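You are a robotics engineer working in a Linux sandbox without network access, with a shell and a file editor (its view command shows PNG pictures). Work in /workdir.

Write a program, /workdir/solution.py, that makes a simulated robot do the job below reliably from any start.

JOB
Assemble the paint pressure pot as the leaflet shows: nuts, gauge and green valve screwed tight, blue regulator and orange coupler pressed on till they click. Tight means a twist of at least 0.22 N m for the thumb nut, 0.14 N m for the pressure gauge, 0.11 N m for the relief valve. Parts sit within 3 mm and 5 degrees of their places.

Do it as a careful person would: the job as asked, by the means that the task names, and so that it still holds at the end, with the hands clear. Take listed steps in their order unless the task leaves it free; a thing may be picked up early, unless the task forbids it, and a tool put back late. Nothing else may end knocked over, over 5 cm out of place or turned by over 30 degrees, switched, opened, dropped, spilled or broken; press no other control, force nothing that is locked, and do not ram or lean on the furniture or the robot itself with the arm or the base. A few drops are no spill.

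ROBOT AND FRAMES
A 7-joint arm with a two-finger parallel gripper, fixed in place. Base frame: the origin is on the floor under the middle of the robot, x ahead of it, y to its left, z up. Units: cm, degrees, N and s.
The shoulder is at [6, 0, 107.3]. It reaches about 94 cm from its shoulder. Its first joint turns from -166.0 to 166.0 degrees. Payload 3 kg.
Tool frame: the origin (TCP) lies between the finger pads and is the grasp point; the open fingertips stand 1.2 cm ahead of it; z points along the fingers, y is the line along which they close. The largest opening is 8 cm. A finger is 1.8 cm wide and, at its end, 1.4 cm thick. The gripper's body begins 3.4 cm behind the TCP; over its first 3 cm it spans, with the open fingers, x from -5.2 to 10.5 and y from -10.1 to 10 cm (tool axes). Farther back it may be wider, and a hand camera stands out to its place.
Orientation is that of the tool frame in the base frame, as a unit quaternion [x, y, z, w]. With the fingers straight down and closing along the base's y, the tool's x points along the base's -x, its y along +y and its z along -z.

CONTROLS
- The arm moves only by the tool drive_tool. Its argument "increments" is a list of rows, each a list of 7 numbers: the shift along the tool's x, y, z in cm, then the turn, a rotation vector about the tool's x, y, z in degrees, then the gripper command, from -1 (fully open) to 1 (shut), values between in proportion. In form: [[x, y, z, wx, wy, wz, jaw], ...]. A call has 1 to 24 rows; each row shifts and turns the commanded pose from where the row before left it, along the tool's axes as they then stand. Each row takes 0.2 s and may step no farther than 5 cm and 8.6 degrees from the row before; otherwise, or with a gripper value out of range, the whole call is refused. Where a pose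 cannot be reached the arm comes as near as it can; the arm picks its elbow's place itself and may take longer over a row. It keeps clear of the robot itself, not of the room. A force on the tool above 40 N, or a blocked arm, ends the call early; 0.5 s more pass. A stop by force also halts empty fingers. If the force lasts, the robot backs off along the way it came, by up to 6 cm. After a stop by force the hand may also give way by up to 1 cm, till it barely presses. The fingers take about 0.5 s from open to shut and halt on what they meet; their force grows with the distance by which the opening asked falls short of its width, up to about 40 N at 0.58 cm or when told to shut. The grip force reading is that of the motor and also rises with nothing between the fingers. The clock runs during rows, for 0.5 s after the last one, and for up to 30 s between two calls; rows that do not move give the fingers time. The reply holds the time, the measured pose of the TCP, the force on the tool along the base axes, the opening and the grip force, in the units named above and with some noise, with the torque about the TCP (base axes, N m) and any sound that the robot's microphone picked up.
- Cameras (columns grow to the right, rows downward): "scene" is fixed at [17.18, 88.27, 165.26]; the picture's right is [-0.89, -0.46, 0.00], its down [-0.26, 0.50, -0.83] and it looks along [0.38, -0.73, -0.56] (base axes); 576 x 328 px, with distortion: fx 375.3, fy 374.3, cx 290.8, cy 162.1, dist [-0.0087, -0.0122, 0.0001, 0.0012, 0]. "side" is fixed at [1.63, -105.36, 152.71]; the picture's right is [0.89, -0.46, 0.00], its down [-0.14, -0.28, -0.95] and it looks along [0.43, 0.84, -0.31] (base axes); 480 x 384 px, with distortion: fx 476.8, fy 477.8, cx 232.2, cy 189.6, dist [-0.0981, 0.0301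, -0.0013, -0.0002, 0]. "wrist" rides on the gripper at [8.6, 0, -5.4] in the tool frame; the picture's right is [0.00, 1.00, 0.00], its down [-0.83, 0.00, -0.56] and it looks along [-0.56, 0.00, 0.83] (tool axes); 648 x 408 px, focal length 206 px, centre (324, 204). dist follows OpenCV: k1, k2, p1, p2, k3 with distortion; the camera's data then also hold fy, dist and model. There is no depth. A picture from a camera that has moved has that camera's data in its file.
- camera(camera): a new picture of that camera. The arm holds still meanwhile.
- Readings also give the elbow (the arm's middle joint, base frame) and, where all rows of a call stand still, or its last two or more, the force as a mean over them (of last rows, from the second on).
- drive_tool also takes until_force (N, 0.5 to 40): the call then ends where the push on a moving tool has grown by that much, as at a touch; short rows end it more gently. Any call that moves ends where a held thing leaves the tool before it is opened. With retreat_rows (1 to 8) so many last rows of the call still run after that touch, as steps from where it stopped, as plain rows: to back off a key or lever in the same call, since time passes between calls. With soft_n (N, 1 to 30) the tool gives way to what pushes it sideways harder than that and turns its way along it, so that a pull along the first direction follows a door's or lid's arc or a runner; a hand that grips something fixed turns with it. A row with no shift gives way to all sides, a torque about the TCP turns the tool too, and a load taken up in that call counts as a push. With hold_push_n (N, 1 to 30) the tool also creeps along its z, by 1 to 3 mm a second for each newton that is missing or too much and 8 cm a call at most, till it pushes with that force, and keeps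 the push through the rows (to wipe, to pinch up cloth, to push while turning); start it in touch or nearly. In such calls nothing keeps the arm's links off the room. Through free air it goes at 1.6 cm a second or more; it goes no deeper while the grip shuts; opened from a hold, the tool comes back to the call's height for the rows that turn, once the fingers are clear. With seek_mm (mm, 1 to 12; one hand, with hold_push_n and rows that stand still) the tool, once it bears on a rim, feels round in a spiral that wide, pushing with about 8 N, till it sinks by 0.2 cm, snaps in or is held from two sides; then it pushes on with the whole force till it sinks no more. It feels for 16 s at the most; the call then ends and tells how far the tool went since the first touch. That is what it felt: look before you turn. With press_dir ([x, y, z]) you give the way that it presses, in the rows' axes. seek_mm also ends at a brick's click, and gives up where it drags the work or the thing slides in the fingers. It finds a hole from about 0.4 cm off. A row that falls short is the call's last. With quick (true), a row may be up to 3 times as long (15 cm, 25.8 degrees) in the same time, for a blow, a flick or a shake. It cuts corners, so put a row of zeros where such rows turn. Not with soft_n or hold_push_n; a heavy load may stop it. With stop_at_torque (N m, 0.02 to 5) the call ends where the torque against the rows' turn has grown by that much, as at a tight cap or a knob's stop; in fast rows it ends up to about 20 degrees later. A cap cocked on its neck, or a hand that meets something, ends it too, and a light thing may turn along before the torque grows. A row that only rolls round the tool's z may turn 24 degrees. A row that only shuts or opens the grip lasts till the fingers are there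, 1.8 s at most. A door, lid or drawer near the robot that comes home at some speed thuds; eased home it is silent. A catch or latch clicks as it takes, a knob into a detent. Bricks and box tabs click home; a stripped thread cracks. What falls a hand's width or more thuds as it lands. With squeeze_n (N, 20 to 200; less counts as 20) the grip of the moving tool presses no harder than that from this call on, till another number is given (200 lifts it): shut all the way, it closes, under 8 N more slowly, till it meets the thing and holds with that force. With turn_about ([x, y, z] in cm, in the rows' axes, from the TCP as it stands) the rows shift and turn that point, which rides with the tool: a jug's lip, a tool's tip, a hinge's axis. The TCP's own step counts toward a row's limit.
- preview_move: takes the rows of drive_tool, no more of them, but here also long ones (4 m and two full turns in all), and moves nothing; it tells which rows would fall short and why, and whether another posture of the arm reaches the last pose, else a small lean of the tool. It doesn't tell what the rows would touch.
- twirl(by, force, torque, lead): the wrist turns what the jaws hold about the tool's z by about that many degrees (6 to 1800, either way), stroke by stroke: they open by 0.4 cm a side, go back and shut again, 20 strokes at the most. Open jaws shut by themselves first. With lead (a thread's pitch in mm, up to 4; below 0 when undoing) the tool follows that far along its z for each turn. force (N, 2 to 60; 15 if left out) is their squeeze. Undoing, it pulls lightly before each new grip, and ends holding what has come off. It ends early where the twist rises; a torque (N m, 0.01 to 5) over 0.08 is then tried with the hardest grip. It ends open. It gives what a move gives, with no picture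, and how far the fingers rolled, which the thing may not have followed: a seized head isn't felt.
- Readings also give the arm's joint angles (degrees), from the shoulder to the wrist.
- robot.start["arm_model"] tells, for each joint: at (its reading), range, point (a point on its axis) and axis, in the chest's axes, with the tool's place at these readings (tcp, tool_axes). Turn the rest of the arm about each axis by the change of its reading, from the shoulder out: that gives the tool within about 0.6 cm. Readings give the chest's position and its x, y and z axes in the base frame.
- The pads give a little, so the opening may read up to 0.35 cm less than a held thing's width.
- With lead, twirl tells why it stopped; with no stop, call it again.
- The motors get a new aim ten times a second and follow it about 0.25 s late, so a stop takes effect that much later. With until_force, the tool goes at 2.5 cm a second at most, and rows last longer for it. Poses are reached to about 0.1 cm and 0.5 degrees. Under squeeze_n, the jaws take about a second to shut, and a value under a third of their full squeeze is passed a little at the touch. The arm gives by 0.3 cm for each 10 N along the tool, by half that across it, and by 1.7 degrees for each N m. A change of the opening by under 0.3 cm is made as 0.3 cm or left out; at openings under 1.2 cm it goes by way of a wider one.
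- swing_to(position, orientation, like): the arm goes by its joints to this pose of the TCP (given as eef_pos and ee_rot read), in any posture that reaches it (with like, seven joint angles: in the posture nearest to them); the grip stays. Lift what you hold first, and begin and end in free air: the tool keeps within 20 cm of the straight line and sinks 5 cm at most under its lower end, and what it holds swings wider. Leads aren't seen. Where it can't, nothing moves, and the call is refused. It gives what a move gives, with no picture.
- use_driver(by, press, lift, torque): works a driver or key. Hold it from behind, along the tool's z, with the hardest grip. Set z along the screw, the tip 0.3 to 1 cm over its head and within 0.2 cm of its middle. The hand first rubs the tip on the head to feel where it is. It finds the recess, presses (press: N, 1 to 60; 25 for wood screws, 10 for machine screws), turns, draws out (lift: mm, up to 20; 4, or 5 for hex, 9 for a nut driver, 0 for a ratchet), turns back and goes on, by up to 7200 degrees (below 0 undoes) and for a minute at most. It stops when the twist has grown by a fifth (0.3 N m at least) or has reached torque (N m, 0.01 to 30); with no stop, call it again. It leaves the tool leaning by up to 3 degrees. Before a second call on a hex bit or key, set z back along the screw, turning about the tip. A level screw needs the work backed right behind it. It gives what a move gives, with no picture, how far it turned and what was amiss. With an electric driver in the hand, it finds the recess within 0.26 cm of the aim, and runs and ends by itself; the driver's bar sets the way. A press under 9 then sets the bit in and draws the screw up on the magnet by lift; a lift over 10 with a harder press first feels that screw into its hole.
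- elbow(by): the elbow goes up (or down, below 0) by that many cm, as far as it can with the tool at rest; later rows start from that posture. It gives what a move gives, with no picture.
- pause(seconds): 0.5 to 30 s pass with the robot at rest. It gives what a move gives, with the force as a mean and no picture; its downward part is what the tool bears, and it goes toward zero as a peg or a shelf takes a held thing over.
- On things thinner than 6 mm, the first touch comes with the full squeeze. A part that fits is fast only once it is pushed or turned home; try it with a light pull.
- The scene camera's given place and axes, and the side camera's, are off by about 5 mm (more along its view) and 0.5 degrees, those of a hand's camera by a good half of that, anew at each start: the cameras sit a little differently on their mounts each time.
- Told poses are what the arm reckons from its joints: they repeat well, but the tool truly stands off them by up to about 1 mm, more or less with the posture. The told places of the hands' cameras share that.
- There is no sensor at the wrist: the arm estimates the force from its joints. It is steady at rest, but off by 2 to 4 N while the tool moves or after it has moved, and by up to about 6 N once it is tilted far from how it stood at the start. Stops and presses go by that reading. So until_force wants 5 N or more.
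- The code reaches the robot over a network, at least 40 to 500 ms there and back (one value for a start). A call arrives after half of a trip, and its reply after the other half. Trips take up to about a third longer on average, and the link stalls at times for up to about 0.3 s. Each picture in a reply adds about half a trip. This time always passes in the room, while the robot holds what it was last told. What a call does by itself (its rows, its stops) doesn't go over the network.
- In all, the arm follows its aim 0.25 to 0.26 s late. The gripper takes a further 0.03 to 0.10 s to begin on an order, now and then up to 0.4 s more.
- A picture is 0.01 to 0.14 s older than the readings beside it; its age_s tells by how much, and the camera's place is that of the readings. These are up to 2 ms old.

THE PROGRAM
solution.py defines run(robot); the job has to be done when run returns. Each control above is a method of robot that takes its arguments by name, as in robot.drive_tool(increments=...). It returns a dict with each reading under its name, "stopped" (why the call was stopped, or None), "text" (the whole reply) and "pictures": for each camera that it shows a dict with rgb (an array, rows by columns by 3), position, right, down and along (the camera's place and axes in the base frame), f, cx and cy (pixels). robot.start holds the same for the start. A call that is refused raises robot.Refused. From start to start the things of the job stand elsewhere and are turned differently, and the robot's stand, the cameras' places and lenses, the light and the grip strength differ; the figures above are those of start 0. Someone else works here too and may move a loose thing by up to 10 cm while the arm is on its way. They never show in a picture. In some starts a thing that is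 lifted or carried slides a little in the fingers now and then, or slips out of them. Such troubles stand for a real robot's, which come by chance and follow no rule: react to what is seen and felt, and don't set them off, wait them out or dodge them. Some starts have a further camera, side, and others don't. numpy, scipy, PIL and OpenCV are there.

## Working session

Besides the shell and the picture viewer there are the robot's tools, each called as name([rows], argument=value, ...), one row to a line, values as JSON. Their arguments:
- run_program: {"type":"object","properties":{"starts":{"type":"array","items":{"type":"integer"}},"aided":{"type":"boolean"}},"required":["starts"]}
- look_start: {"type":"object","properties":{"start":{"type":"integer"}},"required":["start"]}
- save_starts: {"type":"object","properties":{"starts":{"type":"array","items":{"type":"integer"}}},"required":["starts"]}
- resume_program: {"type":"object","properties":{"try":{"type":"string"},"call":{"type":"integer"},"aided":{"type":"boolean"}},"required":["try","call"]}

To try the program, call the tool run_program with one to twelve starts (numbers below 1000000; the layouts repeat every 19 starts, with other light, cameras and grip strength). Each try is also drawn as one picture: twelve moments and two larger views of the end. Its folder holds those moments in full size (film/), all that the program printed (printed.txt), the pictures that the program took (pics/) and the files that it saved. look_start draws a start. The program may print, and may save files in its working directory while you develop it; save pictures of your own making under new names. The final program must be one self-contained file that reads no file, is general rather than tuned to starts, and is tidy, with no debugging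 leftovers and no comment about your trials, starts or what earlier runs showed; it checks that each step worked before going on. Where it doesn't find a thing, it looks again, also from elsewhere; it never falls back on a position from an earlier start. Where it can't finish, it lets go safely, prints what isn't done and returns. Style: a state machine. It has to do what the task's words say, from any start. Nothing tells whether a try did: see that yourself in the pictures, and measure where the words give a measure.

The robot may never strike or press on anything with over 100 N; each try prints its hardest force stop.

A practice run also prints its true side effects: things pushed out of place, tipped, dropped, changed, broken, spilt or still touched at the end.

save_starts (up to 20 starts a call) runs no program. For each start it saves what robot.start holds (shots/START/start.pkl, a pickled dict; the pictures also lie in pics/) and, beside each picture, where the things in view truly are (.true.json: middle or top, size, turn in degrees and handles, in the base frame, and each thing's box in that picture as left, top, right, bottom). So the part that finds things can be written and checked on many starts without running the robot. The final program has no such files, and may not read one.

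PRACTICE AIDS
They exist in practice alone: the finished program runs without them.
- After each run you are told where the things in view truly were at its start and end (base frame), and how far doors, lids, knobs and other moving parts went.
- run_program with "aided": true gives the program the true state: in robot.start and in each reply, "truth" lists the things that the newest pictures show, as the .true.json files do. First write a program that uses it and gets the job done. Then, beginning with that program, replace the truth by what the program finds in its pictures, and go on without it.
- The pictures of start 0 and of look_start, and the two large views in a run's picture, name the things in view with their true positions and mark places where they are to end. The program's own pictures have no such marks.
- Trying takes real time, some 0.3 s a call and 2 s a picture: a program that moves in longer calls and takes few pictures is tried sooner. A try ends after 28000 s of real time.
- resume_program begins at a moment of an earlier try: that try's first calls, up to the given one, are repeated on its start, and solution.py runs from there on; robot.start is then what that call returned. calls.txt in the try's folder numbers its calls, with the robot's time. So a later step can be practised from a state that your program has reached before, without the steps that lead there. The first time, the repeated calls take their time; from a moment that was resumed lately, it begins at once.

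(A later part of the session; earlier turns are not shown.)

```bash
cd /workdir; cat src/70_machine*
```

```text
# ---------------------------------------------------------------- the state machine

LEVELS = (0.0, POT_HEIGHT + 0.7, POT_HEIGHT + 2.9)      # over the board, at which a dropped part may come to rest
SEARCH_PLACES = [(0, 0, 0), (-10, 0, 0)] + [(x, side * y, 0) for x, y in ((-7, 17), (-7, 34), (10, 32), (24, 34))
                                            for side in (-1, 1)]


class State(Enum):
    FIND_POT = auto()
    CALIBRATE = auto()
    SURVEY = auto()
    CHOOSE = auto()
    SEARCH = auto()
    EXAMINE = auto()
    APPROACH = auto()
    GRASP = auto()
    CARRY = auto()
    REFIND_POT = auto()
    INSERT = auto()
    START_THREAD = auto()
    SCREW = auto()
    TIGHTEN = auto()
    REGRIP = auto()
    RELEASE = auto()
    PRESS = auto()
    VERIFY = auto()
    RETRIEVE = auto()
    SET_DOWN = auto()
    RECOVER = auto()
    FINISH = auto()


class Progress:
    """How far the present step of the leaflet has got."""

    MOST_TRIES = 16

    def __init__(self):
        self.tries = 0          # fresh starts and troubles
        self.misses = 0         # times that the part did not go in
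        self.failed = []        # tool poses that did not work
        self.part = None        # the loose part that is to be used
        self.grip = None        # the tool's pose on it
        self.held = None        # its pose in the tool frame, while it is held
        self.askew = False      # it has tipped in the hand
        self.goal = None        # its pose when seated
        self.let_go = None      # the tool's pose and the part's in it, when it was let go on its seat
        self.last_seen = None   # where to begin a search for it
        self.views = None       # the views that are left of that search
        self.turned = 0.0       # degrees screwed in
        self.fast = False       # it was felt to be tight or heard to click


class Assembly:
    """Each state is a method of the same name that returns the next state."""

    def __init__(self, robot):
        self.robot, self.arm = robot, Arm(robot)
        self.camera = Camera()
        self.home = self.arm.tool
        self.world = self.plan = None
        self.now = Progress()

    def run(self):
        state = State.FIND_POT
        while state:
            try:
                state = getattr(self, state.name.lower())()
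            except (Trouble, self.robot.Refused) as trouble:
                print(f'{state.name}: {trouble}')
                self.now.tries += 1
                state = State.RECOVER if self.now.tries <= Progress.MOST_TRIES else State.FINISH

    # ------------------------------------------------------------ shared by the states

    @property
    def left(self):
        return STEPS[len(self.world.done):] if self.world else STEPS

    @property
    def step(self):
        return self.left[0]

    @property
    def kind(self):
        return self.step.kind

    def in_hand(self):
        """What is held, as a list of bodies."""
        return [] if self.now.held is None else [(self.kind.shape, self.arm.tool @ self.now.held)]

    def load(self):
        return np.empty((0, 3)) if self.now.held is None else carried(self.now.held, self.kind.shape.skin(2.5))

    def height(self):
        """How far what is held stands over its seat."""
        return (self.arm.tool @ self.now.held)[2, 3] - self.now.goal[2, 3]

    def look(self):
        picture = self.robot.camera(camera='wrist')['pictures']['wrist']
        sight = Sight(self.camera, picture, self.arm.tool, self.arm.gap)
        self.arm.tool = sight.tool
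        return sight

    def travel(self, goal):
        self.arm.move(*self.plan.route(goal, self.load()), goal)

    def look_at(self, target, turn=0):
        """A picture of the target, or None if there is no place to take it from."""
        viewpoint = self.plan.viewpoint(target, turn, self.load())
        if viewpoint is None:
            return None
        self.travel(viewpoint)
        return self.look()

    def take_hold(self, squeeze):
        self.arm.shut(squeeze)
        if abs(self.arm.gap - self.kind.width) > 0.35:
            raise Trouble(f'the jaws closed to {self.arm.gap} cm, not on the {self.kind.name}')

    # ------------------------------------------------------------ getting to know the place

    def find_pot(self):
        arm, height = self.arm, self.home[2, 3]
        sight = self.look()
        for turn in (0, 35, 70, 35, 0, -35, -70, -35):
            found = search_pot(sight, POT, height - np.arange(14, 42, 3))
            if found.support >= 0.6:
                centre = found.frame[:3, 3]
                above = centre + polar(-3, arm.azimuth(centre), max(height - centre[2], 19))
                arm.move(*[arm.drawn_in(downward(above, arm.azimuth(centre), -12))] * 2)
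                found = search_pot(self.look(), POT, [centre[2]])
                if found.support >= 0.75:
                    self.world = World(found.frame)
                    self.plan = Planner(arm, self.world)
                    return State.CALIBRATE
            azimuth = arm.azimuth(self.home[:3, 3]) + turn
            arm.move(*[downward(arm.shoulder + polar(42, azimuth, height - arm.shoulder[2]), azimuth)] * 2)
            sight = self.look()
        print('The pot is nowhere to be seen.')
        return State.FINISH

    def calibrate(self):
        """Four views of the pot give its pose, the camera's true seat on the hand and its colour cast."""
        centre, sights = self.world.pot[:3, 3], []
        azimuth = self.arm.azimuth(centre)
        for out, up, turn, lean in ((-2, 16, 0, -15), (1, 11, -70, 0), (-3, 8, 0, 20), (1, 11, 80, 0)):
            self.travel(self.arm.drawn_in(downward(centre + polar(out, azimuth, up), azimuth + turn, lean)))
            sights.append(self.look())
        self.camera.correction = np.eye(4)
        start = shifted(towards_red(sights, centre + 0.8 * UP), -0.8 * UP)
        found = fit(sights, POT, start, (2, 2, 2, 0, 0, 10), spans=(12, 6, 3, 2, 2),
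                    camera_leeway=(0.3, 0.3, 0.3, 0.4, 0.4, 0.4))
        if found.support < 0.8:
            self.camera.correction, self.world = np.eye(4), None
            raise Trouble('the views of the pot do not agree')
        flange = carried(found.frame, [polar(radius, angle) for radius in (6.3, 7, 9) for angle in range(5, 360, 10)])
        steel = np.median(np.vstack([sight.sample(sight.project(flange)[None])[0][sight.shows(flange)] for sight in sights]), 0)
        self.camera.gains = np.clip(FLANGE_COLOUR / steel, 0.7, 1.4).astype(np.float32)
        self.world = World(found.frame)
        self.plan = Planner(self.arm, self.world)
        return State.SURVEY

    def survey(self):
        """Find the parts on both sides of the pot."""
        world = self.world
        for target in ((0, 29), (0, -29), (12, -32), (-6, -22), (-6, 22), (12, 32)):
            if sight := self.look_at(carried(world.board, (*target, 4))):
                world.update(sight)
                for kind in KINDS.values():
                    world.search(sight, kind, world.floor + kind.stand.height)
            if not world.missing():
                break
        world.note_stands()
        return State.CHOOSE

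    def refind_pot(self):
        """The pot is not where it was: look for it from above."""
        world = self.world
        shape, place = world.landmark()
        top = world.pot @ place
        hang = max(self.load()[:, 2], default=1.2)
        for offset in ((0, 0), (-3, 14), (-3, -14), (-12, 0)):
            above = top[:3, 3] + world.board[:3, :3] @ (*offset, hang + 12)
            self.travel(self.arm.drawn_in(pose(above, self.arm.tool[:3, :3])))
            sight = self.look()
            found = search_pot(sight, shape, [top[2, 3]], self.in_hand())
            if found.support >= LEAST_SUPPORT and abs(found.frame[2, 3] - top[2, 3]) < 1.5:
                world.pot = shifted(found.frame, (top[2, 3] - found.frame[2, 3]) * UP) @ inverse(place)
                if world.follow_pot(sight, self.in_hand()):
                    return State.CARRY if self.in_hand() else State.REGRIP if self.now.turned else State.VERIFY
        raise Trouble('the pot is out of sight')

    # ------------------------------------------------------------ fetching a part

    def choose(self):
        now, world = self.now, self.world
        if not self.left or now.tries > Progress.MOST_TRIES:
            return State.FINISH
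        if self.kind in world.missing():
            return State.SEARCH
        now.part = min((part for part in world.loose if part.kind is self.kind),
                       key=lambda part: (part.sure, apart(part.frame, world.pot) + 10 * part.refusals))
        if not now.part.sure:
            return State.EXAMINE
        now.tries, now.last_seen, now.views = now.tries + 1, now.part.middle, None
        return State.APPROACH

    def search(self):
        """Look round the part's last place, then over the pot and all of the board, at last on the bench too."""
        world, now = self.world, self.now
        if now.views is None:
            last = world.pot[:3, 3] if now.last_seen is None else now.last_seen
            places = sorted(carried(world.board, SEARCH_PLACES), key=lambda place: np.linalg.norm(place - last))
            now.views = [(0, last), (90, last), *itertools.product((0, 110), places)]
        while now.views:
            turn, place = now.views.pop(0)
            if sight := self.look_at(np.array([*place[:2], world.floor + 3]), turn):
                world.update(sight)
                for level in LEVELS + (-BENCH_DEPTH,) * (turn > 90):
                    world.search_lost(sight, self.kind, world.floor + level)
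                if self.kind not in world.missing():
                    return State.CHOOSE
        print(f'A {self.kind.name} is nowhere to be seen.')
        return State.FINISH

    def examine(self):
        """Look at a doubtful part from three sides."""
        part = self.now.part
        views = (self.look_at(part.middle, turn) for turn in (0, 75, -70, 150, 35))
        sights = list(itertools.islice(filter(None, views), 3))
        if sights:
            self.world.confirm(sights, part)
        else:
            self.world.loose.remove(part)
        return State.CHOOSE

    def approach(self):
        """Go over the part and see that it is still there."""
        now = self.now
        now.grip = self.plan.grasp(now.part, self.step, now.failed)
        if now.grip is None:
            now.part.refusals += 1
            raise Trouble(f'there is no room to grip the {self.kind.name}')
        self.arm.jaw = 1 - self.kind.opening / 4
        now.failed.append(now.grip)
        self.travel(self.arm.drawn_in(shifted(now.grip, (STAND_OFF + 5) * now.part.way)))
        now.failed.pop()
        return State.GRASP if self.keeps_still(1.0) else State.CHOOSE

    def keeps_still(self, limit):
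        """Look at the chosen part, and move the grip with it. False if it is gone or the grip no longer suits."""
        now, before = self.now, self.now.part.frame
        self.world.update(self.look(), now.part)
        if now.part not in self.world.loose or np.abs(now.part.frame - before)[:3, 3].max() > limit:
            return False
        now.grip = now.part.frame @ inverse(before) @ now.grip
        return self.plan.crowding(shifted(now.grip, 0.1 * UP), self.kind.opening, self.world.bodies()) < np.inf

    def grasp(self):
        arm, now, kind, part = self.arm, self.now, self.kind, self.now.part
        now.failed.append(now.grip)
        self.travel(shifted(now.grip, STAND_OFF * part.way))
        if not self.keeps_still(0.8):
            return State.CHOOSE
        if arm.feel(shifted(now.grip, 2.5 * part.way), shifted(now.grip, 0.6 * part.way)):
            raise Trouble('the fingers met something')
        if arm.feel(now.grip, step=0.15):
            arm.move(shifted(arm.tool, 0.1 * UP))
        self.take_hold(kind.squeeze)
        held = inverse(arm.tool) @ part.frame
        held[1, 3] = (inverse(now.grip) @ part.frame)[1, 3]     # the jaws centre what they close on
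        snagged = arm.feel(shifted(arm.tool, lift_of(kind) * UP), force=arm.SNAG)
        if snagged or arm.gap < kind.width - 0.45:
            if not arm.empty:
                arm.feel(now.grip, step=0.3)
            raise Trouble(f'the {kind.name} did not come up with the hand')
        now.failed.pop()
        self.world.loose.remove(part)
        now.held, now.misses, now.askew = held, 0, part.toppled and kind.stand is not BLOCK
        return State.SET_DOWN if now.askew else State.CARRY

    def carry(self):
        """Take the part over its seat, and measure both in one picture."""
        now, world = self.now, self.world
        goal = self.plan.placing(self.step, now.held, now.failed)[1]
        if goal is None:
            return State.SET_DOWN
        turn = inverse(world.seat(self.step)) @ goal
        self.travel(shifted(goal, (self.kind.entry + HOVER) * UP) @ inverse(now.held))
        sight = self.look()
        if not self.measure_held(sight):
            now.askew = True
            raise Trouble(f'the {self.kind.name} does not sit in the hand as it should')
        if not world.follow_pot(sight, self.in_hand()):
            now.tries += 1
            return State.REFIND_POT if now.tries <= Progress.MOST_TRIES else State.FINISH
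        now.goal = world.seat(self.step) @ turn
        if self.kind.thread and self.arm.slant(now.goal @ inverse(now.held)) > 12:
            return State.SET_DOWN
        return State.INSERT

    def measure_held(self, sight):
        """Fit the part in the hand, where it may have slid down or turned."""
        kind, frame = self.kind, sight.tool @ self.now.held
        about = pose(sight.tool[:3, 3], spin(bearing(sight.tool[:3, 1]) - 90))
        if kind.large:
            leeway, spans = (0.3, 0.2, 0.3, 3, 3, 4), (10, 5, 3, 2)
        else:
            leeway, spans = (0.08, 0.1, 0.3, 0.6, 0.4 if kind.stand is BLOCK else 1.5, kind.period / 9), (5, 3, 2)
        changes = [(0.0, pose())] + [(0.04, pose(slide * UP)) for slide in np.arange(0.3, -min(1 + kind.grip / 10, 2.3), -0.3)]
        changes += [(0.1, pose(axes=rotation((0, angle, 0)))) for angle in (-12, -6, -3, 3, 6, 12)]
        changes += [(0.06, pose(axes=spin(angle))) for angle in (-12, -6, 6, 12) if kind.large]
        fits = []
        for doubt, change in changes:
            found = fit([sight], kind.shape, about @ change @ inverse(about) @ frame, leeway, (), spans, about)
            fits.append(found._replace(support=found.support - doubt))
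        found = best_of(fits)
        if found.support >= 0.4:
            self.now.held = inverse(sight.tool) @ found.frame
        return found.support >= 0.4

    def set_down(self):
        """Put the part on the board, to take it afresh."""
        arm, now, kind = self.arm, self.now, self.kind
        tool = self.plan.free_spot(kind, now.held)
        if tool is None:
            raise Trouble(f'there is no free place for the {kind.name}')
        self.travel(shifted(tool, lift_of(kind) * UP))
        if not arm.feel(shifted(tool, 1.0 * UP)):
            arm.feel(shifted(tool, -0.3 * UP), step=0.12, force=arm.LIGHT_TOUCH)
        elif kind.stand is BLOCK:
            arm.seek()
            arm.feel(shifted(arm.tool, (tool[2, 3] - arm.tool[2, 3]) * UP))
        now.part, now.held = Part(kind, arm.tool @ now.held, sure=False), None
        now.last_seen = now.part.middle
        self.world.loose.append(now.part)
        arm.open(kind.opening)
        arm.feel(shifted(arm.tool, STAND_OFF * now.part.way))
        return State.CHOOSE

    # ------------------------------------------------------------ fitting it

    def insert(self):
        arm, now, kind = self.arm, self.now, self.kind
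        if kind.keyed:
            now.goal = now.goal @ pose(axes=spin((0, 0.6, -0.6)[now.misses % 3]))
        tool = now.goal @ inverse(now.held)
        now.misses += 1
        for over in (1.1, 0.85, 0.6, 0.35):
            if arm.feel(shifted(tool, (kind.entry + over) * UP)):
                raise Trouble(f'the {kind.name} met something over its seat')
            error = inverse(now.goal) @ arm.tool @ now.held
            if over < 1 and np.linalg.norm(error[:2, 3]) + kind.keyed * STUD_CIRCLE * abs(error[1, 0]) < 0.05:
                break
        lowest, hanging = self.plan.lowest(self.step, tool), arm.force[2]
        end = lowest - 0.25 * (lowest == kind.rest)
        slack = min(0.3, (kind.entry - kind.rest) / 2)
        self.sink((max(kind.entry - 0.5, end), end + 0.6, end), hanging)
        if self.height() > lowest + slack:
            arm.seek()
            if apart(arm.tool, tool) < 0.7:
                self.sink((end + 0.6, end), hanging)
        if self.height() > lowest + slack + 0.15 or apart(arm.tool, tool) > 0.7:
            now.failed.append(tool)
            raise Trouble(f'the {kind.name} does not go in')
        return State.START_THREAD if kind.thread else State.RELEASE

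    def sink(self, heights, hanging):
        """Lower what is held straight down through these heights over its seat, till it bears on something."""
        arm = self.arm
        for height in heights:
            drop = self.height() - height
            if arm.force[2] > hanging + 4:
                return
            if drop > 0.05:
                step, force = (0.4, arm.TOUCH) if drop > 1.6 else (0.1, arm.LIGHT_TOUCH)
                if arm.feel(shifted(arm.tool, -drop * UP), step=step, force=force):
                    return

    def start_thread(self):
        """Turn the part about its own axis without letting go, and try it with a light pull."""
        arm, now = self.arm, self.now
        axis, start, roll = pose((arm.tool @ now.held)[:3, 3]), arm.tool, arm.roll
        angles = np.arange(0, arm.roll_range[1] - 12 - roll, 8)
        arm.follow([axis @ pose(-(0.08 + self.kind.thread.pitch * angle / 360) * UP, spin(-angle)) @ inverse(axis) @ start
                    for angle in angles], stop_at_torque=0.4)
        turned, before = arm.roll - roll, arm.tool
        arm.feel(shifted(before, 0.6 * UP), step=0.1)
        if arm.tool[2, 3] - before[2, 3] > 0.4:
            raise Trouble('the thread did not take')
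        now.turned, now.grip = turned, before
        now.goal = pose((*(before @ now.held)[:2, 3], now.goal[2, 3]))
        now.held = None
        arm.move(before)
        return State.SCREW

    def on_thread(self):
        """The upright tool pose on the part that is being screwed in, with the wrist's roll as it stands."""
        kind = self.kind
        height = kind.grip + max(kind.rest - kind.thread.pitch * self.now.turned / 360, 0)
        return downward(self.now.goal[:3, 3] + height * UP, self.arm.heading(self.arm.tool)[1])

    def screw(self):
        """Long strokes with a light grip, till about half a turn is left."""
        arm, now, thread = self.arm, self.now, self.kind.thread
        while (left := 360 * thread.turns - 130 - now.turned) > 60:
            arm.open(self.kind.opening)
            arm.turn(-min(thread.stroke, arm.roll - arm.roll_range[0] - 15))
            arm.move(self.on_thread())
            self.take_hold(20)
            roll = arm.roll
            arm.turn(min(left, arm.roll_range[1] - 12 - roll), stop_at_torque=0.35)
            now.turned += arm.roll - roll
            if arm.stopped and arm.roll - roll < 60:
                break
        return State.TIGHTEN

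    def tighten(self):
        arm, now, kind = self.arm, self.now, self.kind
        arm.open(kind.opening)
        arm.turn(-kind.thread.stroke / 2 if arm.roll > 0 else 0)
        for _ in range(5):
            arm.move(self.on_thread())
            arm.twirl(240, kind.thread)
            if arm.gap < kind.width - 0.5:
                raise Trouble(f'the {kind.name} is not between the jaws')
            if 'rose to the torque' in (arm.stopped or ''):
                now.fast = True
                return State.RELEASE
        raise Trouble(f'the {kind.name} does not come tight')

    def regrip(self):
        """After trouble with a part on its thread: see whether it is still there, and go back to it."""
        arm, now = self.arm, self.now
        sight = self.look()
        if not self.world.follow_pot(sight):
            return State.REFIND_POT
        if not self.seated(sight, self.kind.rest + 0.3):
            now.turned = 0
            return State.CHOOSE
        now.goal = self.world.seat(self.step)
        self.travel(shifted(self.on_thread(), STAND_OFF * UP))
        if arm.feel(self.on_thread()):
            raise Trouble('the fingers met something')
        return State.SCREW

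    def release(self):
        arm, now = self.arm, self.now
        if now.held is not None:
            now.goal = pose((*(arm.tool @ now.held)[:2, 3], now.goal[2, 3]))
            now.let_go, now.held = (arm.tool, now.held), None
        now.last_seen = now.goal[:3, 3]
        arm.open(self.kind.opening)
        arm.rise(STAND_OFF + 0.5)
        return State.PRESS if self.kind.clicks else State.VERIFY

    def press(self):
        """Push on the part's top with a fingertip, harder each time, till it clicks."""
        arm, now = self.arm, self.now
        top = now.goal[:3, 3] + (self.kind.shape.height + self.kind.rest) * UP
        touch = downward(top + 1.2 * UP, arm.heading(arm.tool)[1]) @ pose((0, 0.55, 0))
        arm.shut(200)
        arm.move(shifted(touch, 1.0 * UP))
        arm.sounds.clear()
        for force, step in ((24, 0.1), (36, 0.1), (38, 0.25), (38, 0.5)):
            arm.move(shifted(touch, 0.4 * UP))
            arm.follow([shifted(touch, -2.0 * UP)], step, until_force=force)
            depth = touch[2, 3] - arm.tool[2, 3]
            arm.follow([shifted(arm.tool, 1.0 * UP)])
            now.fast = any('snap' in sound or 'click' in sound for sound in arm.sounds)
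            if now.fast or depth > 0.8:
                break
        arm.rise(2)
        arm.open(self.kind.opening)
        if not now.fast:
            raise Trouble(f'the {self.kind.name} did not click')
        return State.VERIFY

    def seated(self, sight, highest=0.3):
        """Whether the picture shows the part on its seat, no higher over it than given."""
        kind, seat = self.kind, self.world.seat(self.step)
        lean, turn = 2 * kind.large, min(kind.period / 6, 12)
        fits = []
        for start in kind.turnings(seat):
            for over, spans in ((0.0, (3, 2)), (0.0, (6, 3, 2)), (highest + 0.6, (6, 3, 2))):
                found = fit([sight], kind.shape, shifted(start, over * UP), (0.2, 0.2, 0.15, lean, lean, turn),
                            self.world.assembly(), spans)
                fits.append(found._replace(support=found.support - 0.1 * bool(over)))
        frame, support, _ = best_of(fits)
        flat = kind.shape.height < 1     # even when cocked, a ring shows much of a seated one's outline
        return (support >= max(0.45, flat * (0.85 - 0.07 * self.now.tries)) and apart(frame, seat) < 0.3 + 0.3 * kind.large
                and frame[2, 3] - seat[2, 3] < highest and tilt(frame) < 2.5)

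    def verify(self):
        """Look at the part on its seat, if need be from other sides."""
        world, step = self.world, self.step
        for turn in (None, 40, 150):
            target = np.array([*world.seat(step)[:2, 3], world.pot[2, 3] - 2])
            sight = self.look() if turn is None else self.look_at(target, turn)
            if not sight or not (step.kind.keyed or world.follow_pot(sight, [(step.kind.shape, world.seat(step))])):
                continue
            if self.seated(sight) or (self.now.fast and turn):
                world.done.append(step)
                world.follow_pot(sight)
                self.now = Progress()
                print(f'Done: {step.title}.')
                return State.CHOOSE
        raise Trouble(f'the {step.kind.name} is not on its seat')

    def retrieve(self):
        """Take the part again where it was let go, as it does not sit right."""
        arm, now = self.arm, self.now
        (tool, held), now.let_go = now.let_go, None
        self.travel(shifted(tool, STAND_OFF * UP))
        if arm.feel(shifted(tool, 0.6 * UP)) or arm.feel(tool, step=0.15):
            arm.move(shifted(arm.tool, 0.1 * UP))
        self.take_hold(self.kind.squeeze)
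        now.held = inverse(arm.tool) @ tool @ held
        arm.rise(self.kind.entry + HOVER)
        return State.CARRY

    # ------------------------------------------------------------ trouble, and the end

    def recover(self):
        """Get the hand into free air, and take up the step where it can be taken up."""
        arm, now = self.arm, self.now
        if self.world is None:
            arm.move(arm.drawn_in(shifted(arm.tool, (self.home[2, 3] - arm.tool[2, 3]) * UP)))
            return State.FIND_POT
        dropped = now.held is not None and arm.empty
        if dropped:
            now.last_seen, now.held = carried(arm.tool @ now.held, self.kind.shape.middle), None
        if now.held is None:
            if now.part:
                now.part.sure = False
            arm.open(self.kind.opening)
            arm.rise(STAND_OFF)
            if dropped and not (self.kind.thread or self.kind.clicks):
                if apart(pose(now.last_seen), self.world.seat(self.step)) < 4:
                    return State.VERIFY     # it may have fallen into place
            return State.REGRIP if now.turned else State.RETRIEVE if now.let_go else State.CHOOSE
        if now.goal is not None and apart(arm.tool @ now.held, now.goal) < 3:
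            if arm.feel(shifted(arm.tool, max(self.kind.entry + HOVER - self.height(), 0.5) * UP), force=arm.SNAG):
                now.held, now.turned = None, 90.0 * bool(self.kind.thread)      # the pot holds it fast
                return State.RECOVER
        return State.SET_DOWN if now.askew or now.misses >= 4 or now.tries % 6 == 0 else State.CARRY

    def finish(self):
        """Let go of whatever is held, clear the hand and report."""
        for action in (self.put_away, self.withdraw):
            try:
                action()
            except (Trouble, self.robot.Refused) as trouble:
                print(f'FINISH: {trouble}')
        print('Not done: ' + '; '.join(step.title for step in self.left) if self.left else 'The pot is assembled.')

    def put_away(self):
        if self.now.held is not None and not self.arm.empty:
            self.set_down()

    def withdraw(self):
        if self.left:
            self.now.held = None
            self.arm.open(self.kind.opening)
        self.arm.rise(STAND_OFF)
        if self.world:
            self.travel(self.home)


def run(robot):
    Assembly(robot).run()
```

```bash
cd /workdir; cat src/10_geometry.py src/20_shapes.py
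```

```text
"""Assemble the paint pressure pot, guided by the wrist camera and by touch.

Every part is modelled as a few coloured cylinders. Those models are fitted to the edges in the
pictures (on the board, in the hand and on the pot) and also keep the hand clear of obstacles.
Units are cm, degrees and N; a pose is a 4 x 4 matrix.
"""
import itertools
import math
from collections import Counter, namedtuple
from dataclasses import dataclass
from enum import Enum, auto

import cv2
import numpy as np
from scipy.spatial.transform import Rotation

UP = np.array([0.0, 0.0, 1.0])
DOWN = np.diag([-1.0, 1.0, -1.0])   # tool axes with the fingers straight down


# ---------------------------------------------------------------- poses

def rotation(vector):
    """Rotation matrix for a rotation vector in degrees."""
    return cv2.Rodrigues(np.radians(np.asarray(vector, float)))[0]


def rotation_vector(matrix):
    return Rotation.from_matrix(matrix).as_rotvec(degrees=True)


def pose(position=(0, 0, 0), axes=None):
    result = np.eye(4)
    result[:3, 3] = position
    if axes is not None:
        result[:3, :3] = axes
    return result


def spin(angle):
    return rotation((0, 0, angle))


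def inverse(frame):
    return pose(-frame[:3, 3] @ frame[:3, :3], frame[:3, :3].T)


def carried(frame, points):
    """Points given in a frame, in the coordinates of that frame's parent."""
    return np.asarray(points, float) @ frame[:3, :3].T + frame[:3, 3]


def shifted(frame, shift):
    return pose(frame[:3, 3] + shift, frame[:3, :3])


def polar(radius, angle, height=0.0):
    return np.array([radius * math.cos(math.radians(angle)), radius * math.sin(math.radians(angle)), height])


def bearing(vector):
    return math.degrees(math.atan2(vector[1], vector[0]))


def downward(position, yaw, lean=0.0):
    """A tool pose with the fingers down, but for a lean away from the camera's side."""
    return pose(position, spin(yaw) @ rotation((0, -lean, 0)) @ DOWN)


def unit(vector):
    return vector / (np.linalg.norm(vector) + 1e-12)


def tilt(frame):
    return math.degrees(math.acos(np.clip(frame[2, 2], -1, 1)))


def levelled(frame):
    return pose(frame[:3, 3], spin(bearing((frame[0, 0] + frame[1, 1], frame[1, 0] - frame[0, 1]))))


def wrapped(angle, period=360.0):
    return (angle + period / 2) % period - period / 2


def apart(first, second):
    """Level distance between two poses."""
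    return float(np.linalg.norm(first[:2, 3] - second[:2, 3]))


# ---------------------------------------------------------------- shapes

RED, ORANGE, BRASS, GREEN, BLUE, BLACK, STEEL, WHITE, SHADE = range(9)
MIRROR = 9      # takes on the colour of its surroundings
UNKNOWN = -1    # hides what is behind it, but is not looked for


def solid(colour, radius, low, high, bore=0.0, at=(0, 0)):
    return [(at[0], at[1], radius, bore, low, high, colour)]


def circle_of(angles, distance, colour, radius, low, high):
    return sum((solid(colour, radius, low, high, at=polar(distance, angle)) for angle in angles), [])


class Shape:
    """A body made of cylinders and tubes that stand along its own z axis."""

    def __init__(self, solids):
        self.solids = list(solids)
        table = np.array(self.solids, float)
        self.centre, self.radius, self.bore = table[:, :2], table[:, 2], table[:, 3]
        self.low, self.high, self.colour = table[:, 4], table[:, 5], table[:, 6].astype(int)
        self.extent = (np.linalg.norm(self.centre, axis=1) + self.radius).max()
        self.large = self.extent > 4
        self.height = self.high.max()
        self.middle = UP * (self.height + self.low.min()) / 2
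        self.size = math.hypot(self.extent, self.height - self.middle[2])   # radius of a ball round it

    def cast(self, eye, rays):
        """For each ray from the eye, how far it goes till it meets a solid, and which one that is."""
        start = eye[:2] - self.centre
        square = np.maximum((rays[:, :2] ** 2).sum(1), 1e-12)[:, None]
        nearest = -(rays[:, :2] @ start.T) / square
        miss = (start ** 2).sum(1) / square - nearest ** 2
        outer, inner = self.radius ** 2 / square - miss, self.bore ** 2 / square - miss
        chord, hole = np.sqrt(np.maximum(outer, 0)), np.sqrt(np.maximum(inner, 0))
        climb = np.where(np.abs(rays[:, 2:]) < 1e-9, 1e-9, rays[:, 2:])
        at_low, at_high = (self.low - eye[2]) / climb, (self.high - eye[2]) / climb
        enter = np.maximum(np.minimum(at_low, at_high), nearest - chord)
        enter = np.where(np.abs(enter - nearest) < hole, nearest + hole, enter)
        leave = np.minimum(np.maximum(at_low, at_high), nearest + chord)
        depth = np.where((outer > 0) & (enter < leave) & (enter > 0), enter, np.inf)
        index = depth.argmin(1)
        return depth[np.arange(len(rays)), index], index

    def contour(self, eye, spacing):
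        """Points and tangents on the rims and on the sides as seen from the eye, with their solids."""
        pieces = []
        for index, (x, y, outer, bore, low, high, colour) in enumerate(self.solids):
            if colour == UNKNOWN:
                continue
            for radius in (outer, bore) if bore else (outer,):
                count = int(np.clip(2 * math.pi * radius / spacing, 10, 110))
                angles = np.arange(count) * 2 * math.pi / count
                cos, sin, zero = np.cos(angles), np.sin(angles), np.zeros(count)
                for height in (low, high) if high - low > 0.03 else (high,):
                    pieces.append([x + radius * cos, y + radius * sin, zero + height, -sin, cos, zero, zero + index])
            distance = math.hypot(eye[0] - x, eye[1] - y)
            count = min(int((high - low) / spacing), 24)
            if distance > outer and count:
                heights, zero = low + (np.arange(count) + 0.5) / count * (high - low), np.zeros(count)
                for side in (-1, 1):
                    angle = math.atan2(eye[1] - y, eye[0] - x) + side * math.acos(outer / distance)
                    pieces.append([zero + x + outer * math.cos(angle), zero + y + outer * math.sin(angle),
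                                   heights, zero, zero, zero + 1, zero + index])
        table = np.hstack(pieces).T
        return table[:, :3], table[:, 3:6], table[:, 6].astype(int)

    def distance(self, points):
        """How far each point is from the body; below zero inside it."""
        radial = np.linalg.norm(points[:, None, :2] - self.centre, axis=2)
        across = np.maximum(radial - self.radius, np.where(self.bore > 0, self.bore - radial, -np.inf))
        along = np.maximum(self.low - points[:, 2:], points[:, 2:] - self.high)
        outside = np.hypot(np.maximum(across, 0), np.maximum(along, 0))
        return (outside + np.minimum(np.maximum(across, along), 0))[:, self.colour != SHADE].min(1)

    def marks(self):
        """For each colour that stands out, how wide it is and where its middle lies."""
        for colour in set(self.colour) - {MIRROR, STEEL, SHADE, UNKNOWN}:
            own = self.colour == colour
            bulk = (self.radius ** 2 * (self.high - self.low))[own]
            yield colour, self.radius[own].max(), UP * np.average((self.low + self.high)[own] / 2, weights=bulk)

    def core(self):
        """Points well inside the outline, however the body is seen."""
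        return self.skin() * (0.6, 0.6, 1)

    def skin(self, spacing=1.5):
        """Points spread over the outside of the body."""
        points = []
        for x, y, radius, _, low, high, _ in self.solids:
            for height in np.linspace(low, high, 2 + int((high - low) / spacing)):
                points += [polar(radius, angle, height) + (x, y, 0)
                           for angle in np.linspace(0, 360, 6 + int(2 * math.pi * radius / spacing), endpoint=False)]
        return np.array(points)


class Box:
    """A block between two corners; it only serves as an obstacle."""

    def __init__(self, low, high):
        self.middle, self.half = np.add(high, low) / 2, np.subtract(high, low) / 2

    def distance(self, points):
        beyond = np.abs(points - self.middle) - self.half
        return np.linalg.norm(np.maximum(beyond, 0), axis=1) + np.minimum(beyond.max(1), 0)


# The pot's frame lies in the middle of its flange, with x away from the red pin.
# A part's frame lies in the middle of its foot.
STUDS, PIN, STUD_CIRCLE = (0, 120, 240), 180, 8.1
GREEN_PORT, WHITE_PORT, BLUE_PORT, PORT_CIRCLE = 180, 60, 300, 4.7
POT_HEIGHT, LID_SEAT = 9.2, 0.6
FLANGE_COLOUR = np.array([153.0, 142.0, 135.5])

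POT = Shape(solid(STEEL, 9.55, -0.1, 0, bore=5.56) + solid(SHADE, 5.56, -0.02, -0.01)
            + solid(UNKNOWN, 9.54, -1.0, -0.1) + solid(UNKNOWN, 6.5, -8.0, -1.0) + solid(UNKNOWN, 8.0, -POT_HEIGHT, -8.0)
            + circle_of(STUDS, STUD_CIRCLE, UNKNOWN, 0.4, 0, 2.8) + circle_of([PIN], STUD_CIRCLE, RED, 0.28, 0, 1.7))
GASKET = Shape(solid(RED, 7.53, 0, 0.6, bore=5.88))
LINER = Shape(solid(WHITE, 5.46, 7.5, 9.38, bore=5.0) + solid(SHADE, 5.25, 9.38, 9.39)
              + sum((solid(WHITE, 5.03 + 0.08 * k, 1.5 * k, 1.5 * (k + 1)) for k in range(5)), []))
CLOSED_LID = Shape(solid(STEEL, 9.59, 0.7, 0.8) + solid(UNKNOWN, 9.58, 0, 0.7) + solid(UNKNOWN, 6.3, 0.8, 2.3)
                   + solid(UNKNOWN, 1.55, 2.3, 4.6) + solid(SHADE, 0.62, 4.6, 4.61)
                   + circle_of([PIN], STUD_CIRCLE, RED, 0.88, 0.8, 0.82)
                   + circle_of([GREEN_PORT], PORT_CIRCLE, GREEN, 1.1, 2.3, 2.54)
                   + circle_of([BLUE_PORT], PORT_CIRCLE, BLUE, 1.08, 2.3, 2.54)
                   + circle_of([WHITE_PORT], PORT_CIRCLE, UNKNOWN, 1.1, 2.3, 2.54)
                   + circle_of([GREEN_PORT, WHITE_PORT], PORT_CIRCLE, UNKNOWN, 0.32, 2.54, 3.4)
                   + circle_of([BLUE_PORT], PORT_CIRCLE, UNKNOWN, 0.5, 2.54, 3.7))
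LID = Shape(CLOSED_LID.solids + circle_of(STUDS, STUD_CIRCLE, SHADE, 0.44, 0.8, 0.81))
WASHER = Shape(solid(BRASS, 1.07, 0.09, 0.38))
NUT = Shape(solid(BLACK, 1.38, 1.46, 2.65) + circle_of(range(0, 360, 72), 1.1, BLACK, 0.56, 1.46, 2.65)
            + solid(BLACK, 0.97, 0.06, 1.46))
VALVE = Shape(solid(GREEN, 1.21, 2.75, 3.88) + solid(BRASS, 0.72, 0, 1.0) + solid(BRASS, 0.61, 1.0, 2.75))
GAUGE = Shape(solid(WHITE, 1.76, 4.4, 4.42) + solid(UNKNOWN, 1.8, 4.15, 4.4) + solid(MIRROR, 2.0, 2.92, 4.15)
              + solid(BRASS, 0.83, 0, 1.15) + solid(BRASS, 0.6, 1.15, 2.92))
TUBE = Shape(solid(BRASS, 1.05, 11.92, 13.25) + solid(BRASS, 0.33, 13.25, 14.3) + solid(MIRROR, 0.55, 0, 11.92))
COUPLER = Shape(solid(ORANGE, 1.0, 0.07, 1.93) + solid(STEEL, 0.32, 1.93, 3.6))
REGULATOR = Shape(solid(BLUE, 1.39, 3.36, 5.02) + solid(BLUE, 1.1, 5.02, 5.3) + solid(BLACK, 1.58, 1.55, 3.36)
                  + solid(BRASS, 1.06, 0.04, 1.55))

# The board's frame lies on its top, under the pot. The leaflet leans back behind the pot.
BOARD_AREA, BENCH_DEPTH = ((-14, -43), (33, 43)), 5.6
FURNITURE = ((Box((*BOARD_AREA[0], -BENCH_DEPTH), (*BOARD_AREA[1], 0)), pose()),
             (Box((-150, -150, -100), (150, 150, -BENCH_DEPTH)), pose()),
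             (Box((13, -21, 0), (33, 21, 4.4)), pose()),
             (Box((0, -21, 0), (15, 21, 36)), pose((13.5, 0, 4.4), rotation((0, 35.5, 0)))))


# ---------------------------------------------------------------- the kit and the leaflet's steps

Thread = namedtuple('Thread', 'turns pitch stroke torque')
Stand = namedtuple('Stand', 'height boxes')


@dataclass(frozen=True, eq=False)
class Kind:
    """How a kind of part looks, is held and goes in."""
    name: str
    shape: Shape
    grip: float             # height of the TCP over the part's foot
    width: float            # between the jaws
    squeeze: float
    entry: float            # height over its seat at which it meets its counterpart
    rest: float = 0.0       # height at which it stops until it is turned or pressed
    wall: float = 0.0       # rings and cups are held by the wall, this far from their axis
    period: float = 0.0     # angle after which it looks the same again; 0 if it is round
    lying: float = 90.0     # its tilt when it lies on its side
    stand: Stand = Stand(0.0, ())
    thread: Thread = None
    clicks: bool = False

    @property
    def opening(self):
        return self.width + 1.4

    @property
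    def keyed(self):
        return self.period == 360

    @property
    def large(self):
        return self.shape.large

    @property
    def topples(self):
        return self.shape.height > self.shape.extent

    def turnings(self, frame):
        """Poses from which a fit has to start if the part's turn is unknown."""
        angles = (0, self.period / 3, -self.period / 3) if self.period and not self.keyed else (0,)
        return [frame @ pose(axes=spin(angle)) for angle in angles]


RAILS = Stand(0.8, [Box((x - 0.4, -8, -0.8), (x + 0.4, 8, 0)) for x in (-3.8, 3.8)])
PEDESTAL = Stand(0.7, [Box((-0.5, -0.5, -0.7), (0.5, 0.5, 0))])
PEG = Stand(0.0, [Box((-0.2, -0.2, 0), (0.2, 0.2, 0.6))])
BLOCK = Stand(0.0, [Box((-1.4, -1.4, 0), (1.4, 1.4, 4.5))])

KINDS = {kind.name: kind for kind in (
    Kind('lid', LID, 4.1, 3.05, 200, 2.2, period=360),
    Kind('gasket', GASKET, 0.9, 1.6, 25, 2.8, wall=6.7, stand=RAILS),
    Kind('liner', LINER, 9.0, 0.5, 20, 8.2, wall=5.2),
    Kind('regulator', REGULATOR, 4.65, 2.9, 200, 1.1, 0.1, stand=PEG, clicks=True),
    Kind('gauge', GAUGE, 4.2, 3.95, 30, 0.9, 0.4, stand=PEG, thread=Thread(3, 0.1, 288, 0.28)),
    Kind('valve', VALVE, 3.8, 2.45, 30, 0.72, 0.3, lying=80, stand=PEG, thread=Thread(3, 0.1, 270, 0.23)),
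    Kind('coupler', COUPLER, 1.7, 1.95, 200, 1.0, 0.1, stand=PEG, clicks=True),
    Kind('tube', TUBE, 13.25, 2.15, 200, 11.8, lying=88, stand=BLOCK),
    Kind('nut', NUT, 2.7, 3.1, 30, 1.0, 0.72, period=72, thread=Thread(6, 0.125, 288, 0.38)),
    Kind('washer', WASHER, 0.9, 2.1, 200, 1.4, stand=PEDESTAL))}


@dataclass(frozen=True, eq=False)
class Step:
    title: str
    kind: Kind
    place: np.ndarray       # of the part's foot, in the pot's frame


STEPS = [Step(title, KINDS[name], np.asarray(place, float)) for title, name, place in (
    ('gasket on the flange', 'gasket', (0, 0, 0)),
    ('liner into the pot', 'liner', (0, 0, -7.6)),
    ('lid on, red hole over the pin', 'lid', (0, 0, LID_SEAT)),
    *((f'washer {n} on its stud', 'washer', polar(STUD_CIRCLE, angle, 1.4)) for n, angle in enumerate(STUDS, 1)),
    *((f'thumb nut {n} screwed tight', 'nut', polar(STUD_CIRCLE, angle, 1.8)) for n, angle in enumerate(STUDS, 1)),
    ('green relief valve screwed tight', 'valve', polar(PORT_CIRCLE, GREEN_PORT, 3.2)),
    ('pressure gauge screwed tight', 'gauge', polar(PORT_CIRCLE, WHITE_PORT, 3.2)),
    ('pickup tube through the lid', 'tube', (0, 0, -6.6)),
    ('orange coupler clicked on', 'coupler', (0, 0, 6.8)),
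    ('blue regulator clicked on', 'regulator', polar(PORT_CIRCLE, BLUE_PORT, 3.2)))]
```

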